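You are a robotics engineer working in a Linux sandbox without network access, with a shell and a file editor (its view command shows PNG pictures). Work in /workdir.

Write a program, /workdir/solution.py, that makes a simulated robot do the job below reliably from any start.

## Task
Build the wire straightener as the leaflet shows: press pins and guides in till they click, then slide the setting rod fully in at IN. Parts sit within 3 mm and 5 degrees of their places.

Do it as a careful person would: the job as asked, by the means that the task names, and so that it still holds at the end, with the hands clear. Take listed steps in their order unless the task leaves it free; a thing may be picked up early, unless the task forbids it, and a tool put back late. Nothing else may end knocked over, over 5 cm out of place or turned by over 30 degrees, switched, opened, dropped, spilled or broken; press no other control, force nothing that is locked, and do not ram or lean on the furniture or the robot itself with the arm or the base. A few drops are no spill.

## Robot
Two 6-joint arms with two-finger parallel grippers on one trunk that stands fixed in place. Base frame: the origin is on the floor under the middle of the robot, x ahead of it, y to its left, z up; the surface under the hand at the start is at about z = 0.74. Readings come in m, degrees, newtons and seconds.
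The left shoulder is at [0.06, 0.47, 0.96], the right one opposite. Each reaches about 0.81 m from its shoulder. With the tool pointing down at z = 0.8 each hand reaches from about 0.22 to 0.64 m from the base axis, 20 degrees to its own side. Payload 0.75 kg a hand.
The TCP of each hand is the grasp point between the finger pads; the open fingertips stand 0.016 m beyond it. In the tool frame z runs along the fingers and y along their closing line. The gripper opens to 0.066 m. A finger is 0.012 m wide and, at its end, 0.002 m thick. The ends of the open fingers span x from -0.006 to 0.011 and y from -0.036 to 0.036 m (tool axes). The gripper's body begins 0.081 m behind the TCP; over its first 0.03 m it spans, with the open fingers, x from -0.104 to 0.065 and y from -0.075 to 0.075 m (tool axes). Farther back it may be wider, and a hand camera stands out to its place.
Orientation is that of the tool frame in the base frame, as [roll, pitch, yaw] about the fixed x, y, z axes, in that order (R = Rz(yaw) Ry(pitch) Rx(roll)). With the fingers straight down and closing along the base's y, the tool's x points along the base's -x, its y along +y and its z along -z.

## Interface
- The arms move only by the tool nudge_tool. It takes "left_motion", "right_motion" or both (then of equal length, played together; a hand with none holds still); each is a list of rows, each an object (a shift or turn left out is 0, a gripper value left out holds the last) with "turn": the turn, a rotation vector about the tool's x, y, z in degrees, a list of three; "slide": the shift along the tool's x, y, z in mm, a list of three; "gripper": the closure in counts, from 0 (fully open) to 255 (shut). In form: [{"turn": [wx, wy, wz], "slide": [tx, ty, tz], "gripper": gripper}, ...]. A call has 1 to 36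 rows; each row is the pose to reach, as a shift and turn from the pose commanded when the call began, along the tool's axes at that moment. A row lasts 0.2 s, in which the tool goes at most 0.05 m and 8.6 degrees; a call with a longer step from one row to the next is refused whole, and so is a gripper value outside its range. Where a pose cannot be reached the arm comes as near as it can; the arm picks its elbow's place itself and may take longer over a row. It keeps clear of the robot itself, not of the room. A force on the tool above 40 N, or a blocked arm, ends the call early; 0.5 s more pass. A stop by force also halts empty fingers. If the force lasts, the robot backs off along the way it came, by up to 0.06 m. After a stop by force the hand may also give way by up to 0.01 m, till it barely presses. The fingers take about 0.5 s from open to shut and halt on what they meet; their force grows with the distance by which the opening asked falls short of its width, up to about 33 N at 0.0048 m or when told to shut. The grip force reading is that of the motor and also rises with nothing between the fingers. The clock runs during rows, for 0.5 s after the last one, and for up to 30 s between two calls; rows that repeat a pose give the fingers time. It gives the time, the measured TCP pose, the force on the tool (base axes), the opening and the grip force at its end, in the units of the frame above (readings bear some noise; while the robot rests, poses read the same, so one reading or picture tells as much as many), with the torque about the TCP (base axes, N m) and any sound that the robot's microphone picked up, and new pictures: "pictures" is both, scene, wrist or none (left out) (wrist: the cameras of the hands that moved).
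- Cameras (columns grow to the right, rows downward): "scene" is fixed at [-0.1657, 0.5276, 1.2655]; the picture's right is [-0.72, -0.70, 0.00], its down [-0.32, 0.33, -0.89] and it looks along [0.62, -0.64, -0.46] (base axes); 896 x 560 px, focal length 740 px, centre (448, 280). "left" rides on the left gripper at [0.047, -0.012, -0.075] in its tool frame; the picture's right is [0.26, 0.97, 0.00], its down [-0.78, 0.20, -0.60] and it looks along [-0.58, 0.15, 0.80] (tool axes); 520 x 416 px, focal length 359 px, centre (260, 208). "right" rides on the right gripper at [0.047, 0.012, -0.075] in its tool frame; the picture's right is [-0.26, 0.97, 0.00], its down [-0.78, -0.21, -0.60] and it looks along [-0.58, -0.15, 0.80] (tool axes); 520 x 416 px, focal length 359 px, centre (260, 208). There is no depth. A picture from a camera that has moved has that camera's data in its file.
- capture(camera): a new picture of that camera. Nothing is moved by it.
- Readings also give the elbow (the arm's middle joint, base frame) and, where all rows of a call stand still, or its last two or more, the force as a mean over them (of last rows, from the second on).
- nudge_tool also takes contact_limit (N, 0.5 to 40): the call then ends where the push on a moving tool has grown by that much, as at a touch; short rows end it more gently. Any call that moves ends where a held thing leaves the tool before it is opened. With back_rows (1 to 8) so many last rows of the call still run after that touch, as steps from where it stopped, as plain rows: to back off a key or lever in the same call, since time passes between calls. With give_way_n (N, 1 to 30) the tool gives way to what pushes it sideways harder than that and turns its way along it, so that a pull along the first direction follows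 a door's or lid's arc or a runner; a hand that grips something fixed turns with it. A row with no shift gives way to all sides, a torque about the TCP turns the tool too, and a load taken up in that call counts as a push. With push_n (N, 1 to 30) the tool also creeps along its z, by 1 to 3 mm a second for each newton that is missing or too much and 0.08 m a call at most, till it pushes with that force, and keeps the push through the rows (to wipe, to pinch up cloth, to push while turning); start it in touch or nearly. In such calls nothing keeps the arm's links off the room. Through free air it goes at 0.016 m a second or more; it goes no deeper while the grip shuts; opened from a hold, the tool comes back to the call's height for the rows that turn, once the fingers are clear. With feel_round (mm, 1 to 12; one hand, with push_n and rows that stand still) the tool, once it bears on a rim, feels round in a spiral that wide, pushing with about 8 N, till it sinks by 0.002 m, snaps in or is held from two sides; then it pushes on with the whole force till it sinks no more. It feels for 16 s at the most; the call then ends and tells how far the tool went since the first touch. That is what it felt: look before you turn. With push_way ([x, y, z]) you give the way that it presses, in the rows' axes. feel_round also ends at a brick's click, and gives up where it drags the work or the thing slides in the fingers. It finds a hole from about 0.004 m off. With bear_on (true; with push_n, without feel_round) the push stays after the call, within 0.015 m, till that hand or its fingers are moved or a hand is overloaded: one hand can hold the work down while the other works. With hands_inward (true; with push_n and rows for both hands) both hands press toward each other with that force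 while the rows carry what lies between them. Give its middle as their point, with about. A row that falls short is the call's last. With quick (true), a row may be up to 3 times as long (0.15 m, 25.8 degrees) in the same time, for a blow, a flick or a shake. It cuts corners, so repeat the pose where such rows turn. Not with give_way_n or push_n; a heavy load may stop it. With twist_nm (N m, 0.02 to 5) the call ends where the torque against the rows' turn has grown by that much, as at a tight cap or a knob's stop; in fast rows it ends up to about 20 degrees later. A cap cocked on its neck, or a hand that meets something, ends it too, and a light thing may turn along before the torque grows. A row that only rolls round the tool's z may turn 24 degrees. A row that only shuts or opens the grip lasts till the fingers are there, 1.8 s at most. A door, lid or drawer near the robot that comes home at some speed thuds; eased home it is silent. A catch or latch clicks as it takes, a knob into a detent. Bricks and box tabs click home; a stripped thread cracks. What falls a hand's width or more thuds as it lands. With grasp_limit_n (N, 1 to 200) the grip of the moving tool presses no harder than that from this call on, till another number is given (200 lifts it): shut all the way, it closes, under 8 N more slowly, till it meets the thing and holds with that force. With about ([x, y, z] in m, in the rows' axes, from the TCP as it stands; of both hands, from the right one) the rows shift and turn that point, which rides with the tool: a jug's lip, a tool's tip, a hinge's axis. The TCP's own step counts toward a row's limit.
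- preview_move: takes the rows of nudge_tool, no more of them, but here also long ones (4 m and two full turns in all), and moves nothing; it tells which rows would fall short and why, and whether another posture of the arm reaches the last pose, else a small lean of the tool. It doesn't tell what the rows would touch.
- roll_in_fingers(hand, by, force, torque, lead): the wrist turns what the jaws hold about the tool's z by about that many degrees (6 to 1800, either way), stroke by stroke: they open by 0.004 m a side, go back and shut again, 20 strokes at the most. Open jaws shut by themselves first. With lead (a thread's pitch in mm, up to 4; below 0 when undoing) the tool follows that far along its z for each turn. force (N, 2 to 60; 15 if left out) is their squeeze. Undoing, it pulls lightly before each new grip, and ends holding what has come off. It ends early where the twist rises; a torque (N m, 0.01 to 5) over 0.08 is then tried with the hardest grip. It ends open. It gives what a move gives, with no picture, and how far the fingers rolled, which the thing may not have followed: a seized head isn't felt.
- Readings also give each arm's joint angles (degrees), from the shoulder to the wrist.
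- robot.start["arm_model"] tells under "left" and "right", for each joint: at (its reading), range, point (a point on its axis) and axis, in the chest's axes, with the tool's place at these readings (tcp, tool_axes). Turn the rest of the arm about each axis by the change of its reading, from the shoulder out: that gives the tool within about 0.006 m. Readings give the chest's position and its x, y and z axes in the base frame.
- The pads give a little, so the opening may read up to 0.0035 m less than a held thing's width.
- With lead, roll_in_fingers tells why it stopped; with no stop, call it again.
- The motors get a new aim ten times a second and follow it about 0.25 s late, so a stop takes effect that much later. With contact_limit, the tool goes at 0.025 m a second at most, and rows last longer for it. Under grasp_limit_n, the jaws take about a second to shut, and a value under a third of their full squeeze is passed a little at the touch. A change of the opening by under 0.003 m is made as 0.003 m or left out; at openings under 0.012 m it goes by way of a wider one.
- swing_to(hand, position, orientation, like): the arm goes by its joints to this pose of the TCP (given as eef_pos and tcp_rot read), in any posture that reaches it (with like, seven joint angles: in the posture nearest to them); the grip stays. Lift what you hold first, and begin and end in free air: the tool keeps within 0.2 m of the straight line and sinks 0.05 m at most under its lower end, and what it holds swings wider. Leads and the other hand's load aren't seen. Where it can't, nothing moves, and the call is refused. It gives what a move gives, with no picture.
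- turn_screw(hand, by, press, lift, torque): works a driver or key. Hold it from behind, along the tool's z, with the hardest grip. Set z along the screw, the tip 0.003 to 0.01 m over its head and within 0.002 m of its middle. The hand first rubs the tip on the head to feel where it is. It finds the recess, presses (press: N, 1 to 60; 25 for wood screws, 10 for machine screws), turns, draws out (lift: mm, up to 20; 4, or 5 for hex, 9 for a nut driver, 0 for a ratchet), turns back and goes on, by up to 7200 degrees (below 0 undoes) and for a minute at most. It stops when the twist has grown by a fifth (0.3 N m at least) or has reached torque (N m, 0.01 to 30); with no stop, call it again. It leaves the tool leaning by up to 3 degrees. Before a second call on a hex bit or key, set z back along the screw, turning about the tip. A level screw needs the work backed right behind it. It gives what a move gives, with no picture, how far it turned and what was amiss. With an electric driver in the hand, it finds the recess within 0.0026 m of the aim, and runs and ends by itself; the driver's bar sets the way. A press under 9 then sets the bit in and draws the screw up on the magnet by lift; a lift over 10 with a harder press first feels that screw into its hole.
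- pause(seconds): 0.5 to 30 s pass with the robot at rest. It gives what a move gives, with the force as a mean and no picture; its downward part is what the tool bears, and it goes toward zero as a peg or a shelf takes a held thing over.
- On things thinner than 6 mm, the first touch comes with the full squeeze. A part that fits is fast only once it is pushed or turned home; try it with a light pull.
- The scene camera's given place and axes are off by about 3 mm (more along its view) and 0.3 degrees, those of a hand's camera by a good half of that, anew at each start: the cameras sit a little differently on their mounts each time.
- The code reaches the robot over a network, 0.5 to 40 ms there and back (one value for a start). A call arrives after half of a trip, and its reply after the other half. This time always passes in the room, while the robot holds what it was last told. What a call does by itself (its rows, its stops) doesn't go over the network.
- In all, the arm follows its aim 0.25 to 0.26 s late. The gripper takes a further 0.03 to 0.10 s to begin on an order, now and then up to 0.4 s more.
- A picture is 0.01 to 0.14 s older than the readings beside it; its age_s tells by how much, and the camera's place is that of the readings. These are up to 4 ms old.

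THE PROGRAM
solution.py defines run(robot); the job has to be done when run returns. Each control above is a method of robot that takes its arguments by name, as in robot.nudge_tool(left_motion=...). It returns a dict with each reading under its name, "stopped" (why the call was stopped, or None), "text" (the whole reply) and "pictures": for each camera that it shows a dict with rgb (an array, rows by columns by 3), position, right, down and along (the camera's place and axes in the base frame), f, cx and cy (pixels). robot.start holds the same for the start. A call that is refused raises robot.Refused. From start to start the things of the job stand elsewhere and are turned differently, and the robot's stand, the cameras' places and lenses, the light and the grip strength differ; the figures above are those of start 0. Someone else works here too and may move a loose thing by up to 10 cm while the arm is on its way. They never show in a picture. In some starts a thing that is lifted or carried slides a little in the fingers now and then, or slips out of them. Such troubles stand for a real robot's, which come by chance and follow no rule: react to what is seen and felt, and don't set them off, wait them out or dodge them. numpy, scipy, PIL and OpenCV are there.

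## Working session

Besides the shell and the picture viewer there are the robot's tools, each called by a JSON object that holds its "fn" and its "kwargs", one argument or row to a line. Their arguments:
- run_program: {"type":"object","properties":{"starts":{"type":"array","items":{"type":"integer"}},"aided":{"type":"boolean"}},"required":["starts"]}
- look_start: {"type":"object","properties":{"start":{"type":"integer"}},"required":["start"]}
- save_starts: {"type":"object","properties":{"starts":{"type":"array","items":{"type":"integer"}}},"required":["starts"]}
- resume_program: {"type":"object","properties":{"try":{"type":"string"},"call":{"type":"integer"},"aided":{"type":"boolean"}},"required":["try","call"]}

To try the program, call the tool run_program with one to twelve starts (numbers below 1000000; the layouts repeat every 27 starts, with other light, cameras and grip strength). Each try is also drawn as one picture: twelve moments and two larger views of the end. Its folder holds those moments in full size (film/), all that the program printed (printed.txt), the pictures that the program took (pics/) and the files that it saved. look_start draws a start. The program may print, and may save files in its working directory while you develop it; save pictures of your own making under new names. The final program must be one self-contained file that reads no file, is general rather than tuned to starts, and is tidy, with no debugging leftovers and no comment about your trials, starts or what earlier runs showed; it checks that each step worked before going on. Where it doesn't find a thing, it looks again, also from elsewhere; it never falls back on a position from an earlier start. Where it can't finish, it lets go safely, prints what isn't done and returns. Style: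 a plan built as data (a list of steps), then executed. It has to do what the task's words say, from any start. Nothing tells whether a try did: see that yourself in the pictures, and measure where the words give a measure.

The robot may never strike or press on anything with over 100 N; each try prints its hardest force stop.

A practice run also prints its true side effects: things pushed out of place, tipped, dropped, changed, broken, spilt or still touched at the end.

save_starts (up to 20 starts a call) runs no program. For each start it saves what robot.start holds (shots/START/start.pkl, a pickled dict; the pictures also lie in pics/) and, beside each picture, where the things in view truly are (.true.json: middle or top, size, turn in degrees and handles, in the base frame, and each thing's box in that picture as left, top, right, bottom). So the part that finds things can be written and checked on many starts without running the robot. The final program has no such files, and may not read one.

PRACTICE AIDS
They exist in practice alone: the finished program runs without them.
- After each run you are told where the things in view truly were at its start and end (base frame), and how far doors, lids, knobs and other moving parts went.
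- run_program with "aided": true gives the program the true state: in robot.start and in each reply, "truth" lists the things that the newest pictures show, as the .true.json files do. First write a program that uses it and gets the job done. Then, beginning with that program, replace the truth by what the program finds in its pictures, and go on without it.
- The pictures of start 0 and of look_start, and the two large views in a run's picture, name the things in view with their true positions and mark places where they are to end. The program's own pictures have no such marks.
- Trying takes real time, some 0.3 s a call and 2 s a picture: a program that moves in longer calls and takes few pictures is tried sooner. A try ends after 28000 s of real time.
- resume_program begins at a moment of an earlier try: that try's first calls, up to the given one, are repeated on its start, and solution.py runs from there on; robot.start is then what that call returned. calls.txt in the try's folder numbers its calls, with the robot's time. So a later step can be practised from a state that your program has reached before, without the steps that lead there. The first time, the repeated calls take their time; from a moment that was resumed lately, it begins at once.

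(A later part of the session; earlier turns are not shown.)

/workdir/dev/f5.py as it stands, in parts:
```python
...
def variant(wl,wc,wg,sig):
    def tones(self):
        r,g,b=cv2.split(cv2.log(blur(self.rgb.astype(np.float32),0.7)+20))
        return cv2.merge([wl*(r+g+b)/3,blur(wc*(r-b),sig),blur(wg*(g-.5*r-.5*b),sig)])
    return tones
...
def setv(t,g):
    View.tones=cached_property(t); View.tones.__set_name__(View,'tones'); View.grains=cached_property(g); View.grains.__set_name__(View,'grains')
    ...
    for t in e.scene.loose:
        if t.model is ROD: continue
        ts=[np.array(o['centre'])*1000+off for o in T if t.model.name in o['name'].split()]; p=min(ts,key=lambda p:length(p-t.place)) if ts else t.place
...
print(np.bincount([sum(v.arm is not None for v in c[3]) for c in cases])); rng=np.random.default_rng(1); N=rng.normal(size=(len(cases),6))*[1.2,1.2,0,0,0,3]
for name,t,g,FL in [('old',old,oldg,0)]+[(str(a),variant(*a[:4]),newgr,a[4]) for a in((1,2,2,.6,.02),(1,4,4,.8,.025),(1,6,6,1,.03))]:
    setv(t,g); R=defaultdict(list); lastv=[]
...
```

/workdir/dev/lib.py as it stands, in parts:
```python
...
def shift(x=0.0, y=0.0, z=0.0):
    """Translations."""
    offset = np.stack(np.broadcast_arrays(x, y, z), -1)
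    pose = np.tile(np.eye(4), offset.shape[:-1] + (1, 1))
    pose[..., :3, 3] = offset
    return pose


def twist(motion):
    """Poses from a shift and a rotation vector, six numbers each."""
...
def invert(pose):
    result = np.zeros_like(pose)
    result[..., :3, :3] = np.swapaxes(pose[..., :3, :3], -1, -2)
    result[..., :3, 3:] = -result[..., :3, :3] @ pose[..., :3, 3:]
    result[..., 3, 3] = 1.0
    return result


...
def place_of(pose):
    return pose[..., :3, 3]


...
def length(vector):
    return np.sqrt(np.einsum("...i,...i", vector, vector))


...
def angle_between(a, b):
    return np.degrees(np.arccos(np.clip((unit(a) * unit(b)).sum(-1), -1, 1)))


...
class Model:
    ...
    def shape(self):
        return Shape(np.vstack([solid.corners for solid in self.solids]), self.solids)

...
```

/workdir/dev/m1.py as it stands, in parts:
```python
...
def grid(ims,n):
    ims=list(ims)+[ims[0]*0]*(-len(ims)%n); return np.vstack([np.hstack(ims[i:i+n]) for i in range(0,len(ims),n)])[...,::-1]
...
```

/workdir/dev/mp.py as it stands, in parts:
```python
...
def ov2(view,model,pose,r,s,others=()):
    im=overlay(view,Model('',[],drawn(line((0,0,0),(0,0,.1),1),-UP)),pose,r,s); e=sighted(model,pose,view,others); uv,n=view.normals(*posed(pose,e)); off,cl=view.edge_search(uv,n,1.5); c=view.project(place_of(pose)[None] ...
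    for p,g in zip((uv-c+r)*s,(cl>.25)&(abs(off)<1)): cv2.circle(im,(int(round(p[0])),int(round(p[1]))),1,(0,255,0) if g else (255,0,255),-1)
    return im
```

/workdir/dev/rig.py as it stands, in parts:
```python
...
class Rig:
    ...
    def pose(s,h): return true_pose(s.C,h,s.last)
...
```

```bash
cd /workdir/dev; export OMP_NUM_THREADS=1 OPENBLAS_NUM_THREADS=1; sed -i 's/^print(np.bincount.*; rng=/print([(c[0],place_of(c[2]).round().tolist()) for c in cases if sum(v.arm is not None for v in c[3])<2]); cases=[c for c in cases if c[3]]; rng=/' f5.py; time python3 f5.py
```

```text
[('bush', [346.0, 331.0, 750.0]), ('roller', [309.0, 174.0, 747.0]), ('bush', [509.0, -125.0, 750.0]), ('bush', [652.0, 226.0, 750.0]), ('bush', [267.0, 104.0, 750.0]), ('bush', [272.0, 285.0, 750.0])]
old bush 33: s 0.78/0.67 e 0.5/1.2 one 0.5/1.2 | guideL 11: s 0.74/0.53 e 0.1/0.2 one 0.3/1.0 | pin 13: s 0.78/0.63 e 0.5/1.0 one 0.5/1.0 | pinL 22: s 0.65/0.51 e 0.9/2.7 one 1.0/4.3 | roller 33: s 0.86/0.75 e 0.5/1.2 one 0.5/1.4
(1, 2, 2, 0.6, 0.02) bush 33: s 0.80/0.59 e 0.5/1.3 one 0.6/2.5 | guideL 11: s 0.74/0.61 e 0.2/0.4 one 0.3/0.9 | pin 13: s 0.78/0.63 e 0.5/1.0 one 0.5/1.0 | pinL 22: s 0.70/0.57 e 0.8/3.0 one 1.0/3.2 | roller 33: s 0.82/0.70 e 0.5/1.2 one 0.5/1.5
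(1, 4, 4, 0.8, 0.025) bush 33: s 0.77/0.54 e 0.5/1.3 one 0.6/2.4 | guideL 11: s 0.71/0.62 e 0.2/0.4 one 0.3/0.7 | pin 13: s 0.77/0.63 e 0.5/1.0 one 0.5/1.1 | pinL 22: s 0.66/0.52 e 0.8/3.0 one 1.0/4.5 | roller 33: s 0.81/0.65 e 0.5/1.1 one 0.5/1.6
(1, 6, 6, 1, 0.03) bush 33: s 0.74/0.49 e 0.5/1.3 one 0.6/1.8 | guideL 11: s 0.68/0.60 e 0.2/0.4 one 0.3/0.7 | pin 13: s 0.76/0.62 e 0.5/1.0 one 0.5/1.1 | pinL 22: s 0.60/0.40 e 0.9/2.8 one 1.1/4.5 | roller 33: s 0.79/0.62 e 0.5/1.1 one 0.5/1.6
real	2m12.187s
user	2m7.232s
sys	0m4.877s
```

```bash
cd /workdir/dev; export OMP_NUM_THREADS=1 OPENBLAS_NUM_THREADS=1; python3 - <<'E'
s=open('f5.py').read(); s=s[:s.index("for name,t,g,FL in")].replace("if t.model is ROD: continue","if t.model is not PIN or angle_between(t.pose[:3,2],UP)<60: continue")
s+='''
FL=.02; setv(variant(1,2,2,.6),newgr); out=[]
for (n,m,P,vs,o),dx in zip(cases,N):
    S=shift(*place_of(P)); P0=S@twist(dx)@invert(S)@P
    f=fit(m,P0,vs,LYING,o,draws=120); out.append((length((place_of(f.pose)-place_of(P))[:2]),f,P,vs,o))
out.sort(key=lambda r:-r[0]); print([(round(r[0],1),round(r[1].support,2)) for r in out]); ims=[]
for e_,f,P,vs,o in out[:3]:
    for v in (vs*2)[:2]:
        ims.append(ov2(v,PIN,f.pose,39,3,o)); keep=v.rgb
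        v.rgb=np.dstack([np.clip(v.tones[...,1]*130+40,0,255).astype('u1')]*3); ims.append(ov2(v,PIN,P,39,3,o))
        v.rgb=cv2.resize(np.array([[0,0,0],[200,180,120],[0,0,200],[255,120,0],[160,60,0],[255,255,0],[255,255,255],[255,0,0]],'u1')[v.paints],keep.shape[1::-1],interpolation=0); ims.append(ov2(v,PIN,P,39,3,o)); v.rgb=keep
cv2.imwrite('../dbg/a.png',grid(ims,6))
'''
open('f6.py','w').write(s)
E
python3 f6.py
```

```text
[]
[(np.float64(3.0), np.float64(0.67)), (np.float64(1.6), np.float64(0.73)), (np.float64(1.4), np.float64(0.63)), (np.float64(1.3), np.float64(0.78)), (np.float64(1.2), np.float64(0.67)), (np.float64(1.0), np.float64(0.54)), (np.float64(1.0), np.float64(0.74)), (np.float64(1.0), np.float64(0.7)), (np.float64(0.9), np.float64(0.7)), (np.float64(0.8), np.float64(0.67)), (np.float64(0.7), np.float64(0.62)), (np.float64(0.6), np.float64(0.75)), (np.float64(0.6), np.float64(0.62)), (np.float64(0.6), np.float64(0.67)), (np.float64(0.6), np.float64(0.65)), (np.float64(0.6), np.float64(0.67)), (np.float64(0.6), np.float64(0.78)), (np.float64(0.6), np.float64(0.76)), (np.float64(0.5), np.float64(0.76)), (np.float64(0.4), np.float64(0.65)), (np.float64(0.2), np.float64(0.71)), (np.float64(0.0), np.float64(0.77))]
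```

View /workdir/dbg/a.png

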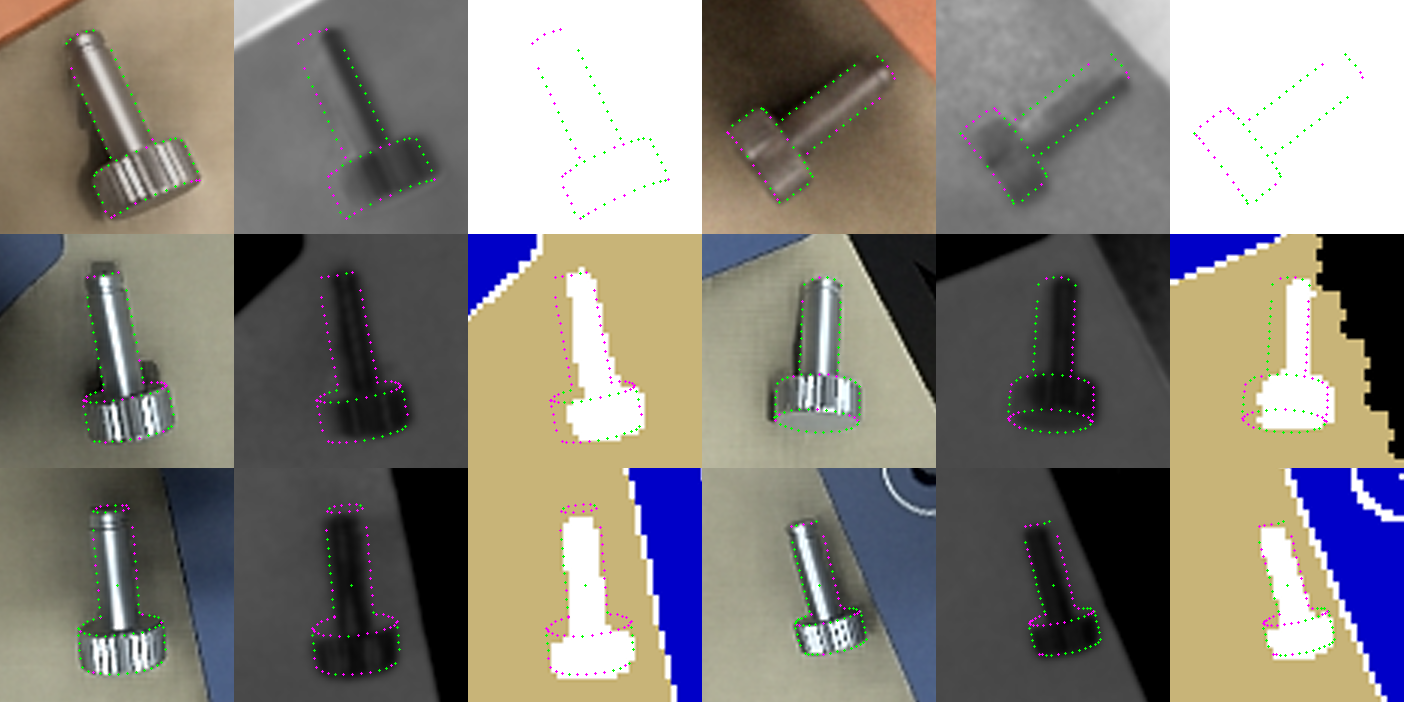

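```bash
cd /workdir; wc -l src/*.py dev/*.py; cat src/a_geometry.py src/b_arm.py
```

```text
   197 src/a_geometry.py
   163 src/b_arm.py
   206 src/c_view.py
   108 src/d_calib.py
   242 src/e_models.py
   104 src/f_motion.py
    48 src/g_survey.py
   236 src/h_find.py
   120 src/k_eyes.py
    17 dev/an1.py
    13 dev/an2.py
     9 dev/an3.py
    18 dev/an4.py
     5 dev/build.py
    36 dev/c1.py
    88 dev/cal0.py
    31 dev/cal1.py
    53 dev/cal2.py
    36 dev/ds.py
    29 dev/f1.py
     6 dev/f2.py
    15 dev/f3.py
     9 dev/f4.py
    39 dev/f5.py
    41 dev/f6.py
    20 dev/k1.py
    15 dev/k2.py
     7 dev/k3.py
     8 dev/k4.py
    38 dev/kin.py
  1424 dev/lib.py
    26 dev/m1.py
     7 dev/m2.py
    21 dev/m3.py
    20 dev/m4.py
    22 dev/m5.py
    17 dev/m6.py
    21 dev/m7.py
    38 dev/m8.py
    20 dev/mkcal.py
    29 dev/mp.py
    42 dev/rig.py
    26 dev/s1.py
    12 dev/t1.py
    12 dev/t1b.py
    10 dev/tab.py
     5 dev/v1.py
    17 dev/v2.py
    13 dev/v3.py
    11 dev/v4.py
    14 dev/v5.py
    64 dev/x0.py
  3828 total
"""Builds the wire straightener: bushes, rollers, axle pins, wire guides, setting rod.

The robot first calibrates its arms and cameras on the marks of the two kit trays and
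maps the bench.  It then works through a list of steps.  Every step looks at its part,
plans a grip that suits both ends of the move (with a stop on the bench or a change of
hands where none does), measures the part in the fingers, sets it in and checks it.

Lengths are in mm and angles in degrees; poses are 4 x 4 matrices in the base frame.
"""
from dataclasses import dataclass, field
from functools import cache, cached_property
from itertools import islice, pairwise, product

import cv2
import numpy as np
from scipy.spatial import ConvexHull
from scipy.spatial.transform import Rotation

cv2.setNumThreads(1)

X, Y, Z = 0, 1, 2
UP = np.array([0.0, 0.0, 1.0])
BENCH = 740.0


class Setback(Exception):
    """A move did not go as planned; the step has to look again and start over."""


# ------------------------------------------------------------------ geometry

def turn(axis, angle):
    """Rotations about one coordinate axis."""
    angle = np.radians(angle)
    pose = np.tile(np.eye(4), np.shape(angle) + (1, 1))
    i, j = (axis + 1) % 3, (axis + 2) % 3
    pose[..., i, i] = pose[..., j, j] = np.cos(angle)
    pose[..., j, i] = np.sin(angle)
    pose[..., i, j] = -np.sin(angle)
    return pose


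def shift(x=0.0, y=0.0, z=0.0):
    """Translations."""
    offset = np.stack(np.broadcast_arrays(x, y, z), -1)
    pose = np.tile(np.eye(4), offset.shape[:-1] + (1, 1))
    pose[..., :3, 3] = offset
    return pose


def twist(motion):
    """Poses from a shift and a rotation vector, six numbers each."""
    motion = np.asarray(motion, float)
    pose = shift(motion[..., 0], motion[..., 1], motion[..., 2])
    turns = Rotation.from_rotvec(motion[..., 3:].reshape(-1, 3), degrees=True)
    pose[..., :3, :3] = turns.as_matrix().reshape(motion.shape[:-1] + (3, 3))
    return pose


def untwist(pose):
    """The six numbers of poses."""
    turns = Rotation.from_matrix(pose[..., :3, :3].reshape(-1, 3, 3)).as_rotvec(degrees=True)
    return np.concatenate([pose[..., :3, 3], turns.reshape(pose.shape[:-2] + (3,))], -1)


def invert(pose):
    result = np.zeros_like(pose)
    result[..., :3, :3] = np.swapaxes(pose[..., :3, :3], -1, -2)
    result[..., :3, 3:] = -result[..., :3, :3] @ pose[..., :3, 3:]
    result[..., 3, 3] = 1.0
    return result


def carry(pose, points):
    """Points of a frame, seen from outside it."""
    return points @ np.swapaxes(pose[..., :3, :3], -1, -2) + pose[..., None, :3, 3]


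def place_of(pose):
    return pose[..., :3, 3]


def moved(pose, offset):
    """Poses shifted along the base axes."""
    offset = np.asarray(offset, float)
    return shift(offset[..., 0], offset[..., 1], offset[..., 2]) @ pose


def flat_pose(x, y, z, yaw):
    return shift(x, y, z) @ turn(Z, yaw)


def heading(vector):
    return np.degrees(np.arctan2(vector[..., 1], vector[..., 0]))


def length(vector):
    return np.sqrt(np.einsum("...i,...i", vector, vector))


def unit(vector):
    return vector / (length(vector)[..., None] + 1e-12)


def angle_between(a, b):
    return np.degrees(np.arccos(np.clip((unit(a) * unit(b)).sum(-1), -1, 1)))


def wrapped(angle):
    return (angle + 180.0) % 360.0 - 180.0


def combinations(*ranges):
    """Every combination of the values, as one flat array per range."""
    return [grid.ravel() for grid in np.meshgrid(*ranges, indexing="ij")]


class Solid:
    """A convex body, for tests of clearance and of sight."""

    def __init__(self, corners, planes=None):
        self.corners = np.asarray(corners, float)
        if planes is None:
            planes = np.unique(ConvexHull(self.corners).equations.round(5), axis=0)
        self.planes = planes
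        self.centre = self.corners.mean(0)
        self.radius = length(self.corners - self.centre).max()

    def at(self, pose):
        return Solid(carry(pose, self.corners), self.planes @ invert(pose))

    def distance(self, points):
        """How far points lie outside; never more than the true distance."""
        return (points @ self.planes[:, :3].T + self.planes[:, 3]).max(-1)

    def hides(self, eye, points, grow=0.0):
        """Which points the body hides from the eye."""
        start = points @ self.planes[:, :3].T + self.planes[:, 3] - grow
        rate = (eye - points) @ self.planes[:, :3].T
        crossing = -start / np.where(abs(rate) < 1e-9, 1e-9, rate)
        enter = np.where(rate < -1e-9, crossing, 0.0).max(-1)
        leave = np.where(rate < -1e-9, 1.0, crossing).min(-1)
        return np.maximum(enter, 0.0) < np.minimum(leave, 1.0)


def box(xs, ys, zs):
    return Solid(np.stack(combinations(xs, ys, zs), -1))


def drum(radius, zs, sides=16):
    angle, z = combinations(np.arange(sides) * 2 * np.pi / sides, zs)
    return Solid(np.stack([radius * np.cos(angle), radius * np.sin(angle), z], -1))


class Shape:
    """Solids that move together, with points on their surface."""

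    def __init__(self, points, solids):
        self.points, self.solids = points, solids
        self.centre = (points.min(0) + points.max(0)) / 2
        self.radius = length(points - self.centre).max()

    def gaps(self, poses, obstacles, enough=30.0):
        """The least gap to the obstacles at each pose; exact only between zero and `enough`."""
        gaps = np.full(len(poses), enough)
        middles = carry(poses, self.centre[None])[:, 0]
        for obstacle in obstacles:
            near = np.flatnonzero((obstacle.distance(middles) < self.radius + gaps) & (gaps > -3))
            if near.size:
                gap = obstacle.distance(carry(poses[near], self.points)).min(-1)
                if obstacle.radius < 100:
                    close = gap < 20
                    corners = carry(invert(poses[near[close]]), obstacle.corners)
                    for solid in self.solids:
                        gap[close] = np.minimum(gap[close], solid.distance(corners).min(-1))
                gaps[near] = np.minimum(gaps[near], gap)
        return gaps


def solve(residuals, spread, start=None, tolerance=0.5, rounds=4):
    """Robust least squares about zero with the given prior spreads.

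    `residuals` maps rows of unknowns to rows of residuals in pixels.
    Returns the unknowns, their covariance and the last residuals.
    """
    spread = np.asarray(spread, float)
    x = np.zeros(len(spread)) if start is None else np.array(start, float)
    probes = np.vstack([np.zeros(len(x)), 0.01 * np.eye(len(x))])
    for _ in range(rounds):
        values = residuals(x + probes)
        now, slopes = values[0], (values[1:] - values[0]) / 0.01
        weights = 1.0 / (tolerance ** 2 + now ** 2)
        information = (slopes * weights) @ slopes.T + np.diag(spread ** -2)
        step = np.linalg.solve(information, slopes @ (weights * now) + x / spread ** 2)
        x -= step
    return x, np.linalg.inv(information), now - step @ slopes


# ------------------------------------------------------------------ the arms

OPEN = 66.0
JOINT_RANGE = np.array([[-60, 110], [-60, 68], [24, 150], [-125, 125], [14, 118], [-170, 170]])
ERROR_SPREAD = np.array([0.6, 0.8, 0.8, 2.5, 2.5, 2.5,       # joint zeros
                         5.0, 5.0, 5.0, 0.5, 0.5, 0.5,       # the arm's foot
                         1.6, 1.6, 1.6, 0.25, 0.25, 0.25])   # the camera's mount
BENCH_MIDDLE = shift(480.0, 0.0, BENCH)

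# Sections of a finger from its tip back: z, lowest and highest x, inner and outer y.
FINGER = np.array([[16, -2, 8.5, 0, 2.5], [0, -7, 11.5, 0.5, 9], [-35, -22, 19, 2.5, 25],
                   [-50, -31, 28, 3, 29], [-76, -31, 28, 3, 29]])
FINGER_PIECES = [[Solid([[x, side * y, z] for z, x0, x1, y0, y1 in sections
                         for x in (x0, x1) for y in (y0, y1)])
                  for sections in (FINGER[:3], FINGER[2:])] for side in (1, -1)]


def read_pose(reply, hand):
    pose = shift(*(1000.0 * np.array(reply[hand + "_eef_pos"])))
    pose[:3, :3] = Rotation.from_euler("xyz", reply[hand + "_tcp_rot"], degrees=True).as_matrix()
    return pose


def given_camera(picture):
    pose = shift(*(1000.0 * np.array(picture["position"])))
    axes = np.stack([picture["right"], picture["down"], picture["along"]], -1)
    pose[:3, :3] = Rotation.from_matrix(axes).as_matrix()
    return pose


def lattice(xs, ys, zs):
    return np.stack(combinations(xs, ys, zs), -1).astype(float)


class Arm:
    """Kinematics and shape of one arm, with the errors that calibration finds."""

    def __init__(self, hand, start):
        self.hand = hand
        self.sign = 1 if hand == "right" else -1
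        model = start["arm_model"][hand]
        points = 1000.0 * np.array(model["point"])
        self.shoulder = points[1] + 1000.0 * np.array(start["chest position"])
        upper = points[3] - points[1]
        self.upper = length(upper)
        self.crook = angle_between(upper, UP) - model["at"][1]
        self.fore = length(points[5] - points[3])
        self.reach = length(1000.0 * np.array(model["tcp"]) - points[5])
        self.mount = invert(read_pose(start, hand)) @ given_camera(start["pictures"][hand])
        self.errors = np.zeros(18)
        near, far = sorted([-2 * self.sign, 30 * self.sign])
        self.body = [box((-35, 26), (-76, 76), (-112, -74)),
                     Solid([[x, y, z] for y in (near, far) for x, z in
                            ((20, -82), (20, -90), (51, -71), (65, -84), (50, -98))]),
                     Solid([[x, y, z] for y in (-25, 25) for x, z in
                            ((-35, -105), (-35, -130), (-94, -87), (-110, -116), (-70, -137))]),
                     box((-42, 25), (-25, 25), (-200, -112))]
        self.body_shape = Shape(np.vstack([lattice((-35, 26), np.linspace(-76, 76, 9), (-74, -112)),
                                           lattice((-94, -65), (-25, -8, 8, 25), (-87,)),
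                                           lattice((51,), np.linspace(near, far, 3), (-71,)),
                                           *[solid.corners for solid in self.body[1:3]]]), self.body[:3])
        self.joints = np.zeros(6)
        self.command = np.zeros(6)
        self.opening = OPEN

    def frames(self, q):
        """Frames of the upper arm, the forearm and the tool for joint angles."""
        waist = shift(*self.shoulder) @ turn(Z, self.sign * q[..., 0])
        upper = waist @ turn(Y, q[..., 1] + self.crook)
        fore = upper @ shift(z=self.upper) @ turn(Y, q[..., 2] - self.crook)
        wrist = fore @ shift(z=self.fore) @ turn(Z, self.sign * q[..., 3]) @ turn(Y, q[..., 4])
        return upper, fore, wrist @ turn(Z, self.sign * q[..., 5]) @ shift(z=self.reach)

    def nominal(self, q):
        """The tool pose that the robot reads at these joint angles."""
        return self.frames(q)[2]

    def nominal_joints(self, pose):
        """Joint angles for poses as the robot reads them; NaN where out of reach."""
        wrist = place_of(pose) - self.reach * pose[..., :3, Z] - self.shoulder
        cosine = ((wrist ** 2).sum(-1) - self.upper ** 2 - self.fore ** 2) / (2 * self.upper * self.fore)
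        bend = np.arccos(np.where(abs(cosine) <= 1, cosine, np.nan))
        lean = np.degrees(np.arctan2(length(wrist[..., :2]), wrist[..., 2])
                          - np.arctan2(self.fore * np.sin(bend), self.upper + self.fore * cosine))
        bend = np.degrees(bend)
        rest = invert(turn(Z, heading(wrist)) @ turn(Y, lean + bend)) @ pose
        return np.stack([self.sign * heading(wrist), lean - self.crook, bend + self.crook,
                         self.sign * heading(rest[..., :3, Z]),
                         np.degrees(np.arccos(np.clip(rest[..., 2, 2], -1, 1))),
                         self.sign * np.degrees(np.arctan2(rest[..., 2, 1], -rest[..., 2, 0]))], -1)

    @staticmethod
    def foot(errors):
        return BENCH_MIDDLE @ twist(errors[..., 6:12]) @ invert(BENCH_MIDDLE)

    def tool(self, q=None, errors=None):
        """Where the tool truly is at these readings."""
        q = self.joints if q is None else q
        errors = self.errors if errors is None else errors
        return self.foot(errors) @ self.nominal(q + errors[..., :6])

    def camera(self, q=None, errors=None):
        errors = self.errors if errors is None else errors
        return self.tool(q, errors) @ self.lens(errors)

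    def lens(self, errors=None):
        """The camera's pose in the tool frame."""
        return self.mount @ twist((self.errors if errors is None else errors)[..., 12:])

    def joints_for(self, pose):
        """Readings at which the tool truly has these poses."""
        return self.nominal_joints(invert(self.foot(self.errors)) @ pose) - self.errors[:6]

    @staticmethod
    def leeway(q):
        """Degrees left to the nearest end of the working range; negative beyond it."""
        room = np.minimum(q - JOINT_RANGE[:, 0], JOINT_RANGE[:, 1] - q).min(-1)
        return np.nan_to_num(room, nan=-99.0)

    def jacobian(self, q):
        """Tool motion (mm and degrees, base axes) per degree of each joint."""
        poses = self.tool(q + 0.01 * np.vstack([np.zeros(6), np.eye(6)]))
        turns = untwist(poses[1:] @ invert(poses[0]))[:, 3:]
        return np.hstack([place_of(poses[1:]) - place_of(poses[0]), turns]).T / 0.01

    @staticmethod
    def finger_points(opening):
        """Points on the edges of both fingers, in the tool frame."""
        zs = np.array([16, 12, 8, 4, 0, -6, -13, -22, -35, -50, -62])
        x0, x1, y0, y1 = (np.interp(-zs, -FINGER[:, 0], FINGER[:, k]) for k in range(1, 5))
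        return np.vstack([np.stack([x, side * (opening / 2 + y), zs], -1) for side in (1, -1)
                          for x, y in ((x0, y0), (x1, y0), (x0, y1), (x1, y1), ((x0 + x1) / 2, y1))])

    def fingers(self, opening):
        """The fingers as solids in the tool frame."""
        return [piece.at(shift(y=side * opening / 2))
                for side, pieces in zip((1, -1), FINGER_PIECES) for piece in pieces]

    def gaps(self, poses, opening, obstacles):
        """The least gap between the hand and the obstacles at each tool pose."""
        fingers = Shape(self.finger_points(opening), self.fingers(opening))
        return np.minimum(fingers.gaps(poses, obstacles), self.body_shape.gaps(poses, obstacles) - 2.0)

    def can_take(self, q, leeway=0.0):
        """Which postures lie within the joints' ranges and keep the hand off the forearm."""
        fine = self.leeway(q) >= leeway
        _, fore, tool = self.frames(q[fine])
        corners = carry(invert(fore) @ tool, self.body[2].corners)
        fine[fine] = ((length(corners[..., :2]) > 50) | (corners[..., Z] > self.fore + 20)).all(-1)
        return fine

    def solids(self, q=None):
        """The whole arm as solids in the base frame."""
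        q = self.joints if q is None else q
        upper, fore, _ = self.frames(q + self.errors[:6])
        tool = self.tool(q)
        return ([solid.at(tool) for solid in self.fingers(self.opening) + self.body]
                + [LINK.at(upper), LINK.at(fore)])


LINK = box((-45, 45), (-45, 45), (-30, 335))
```

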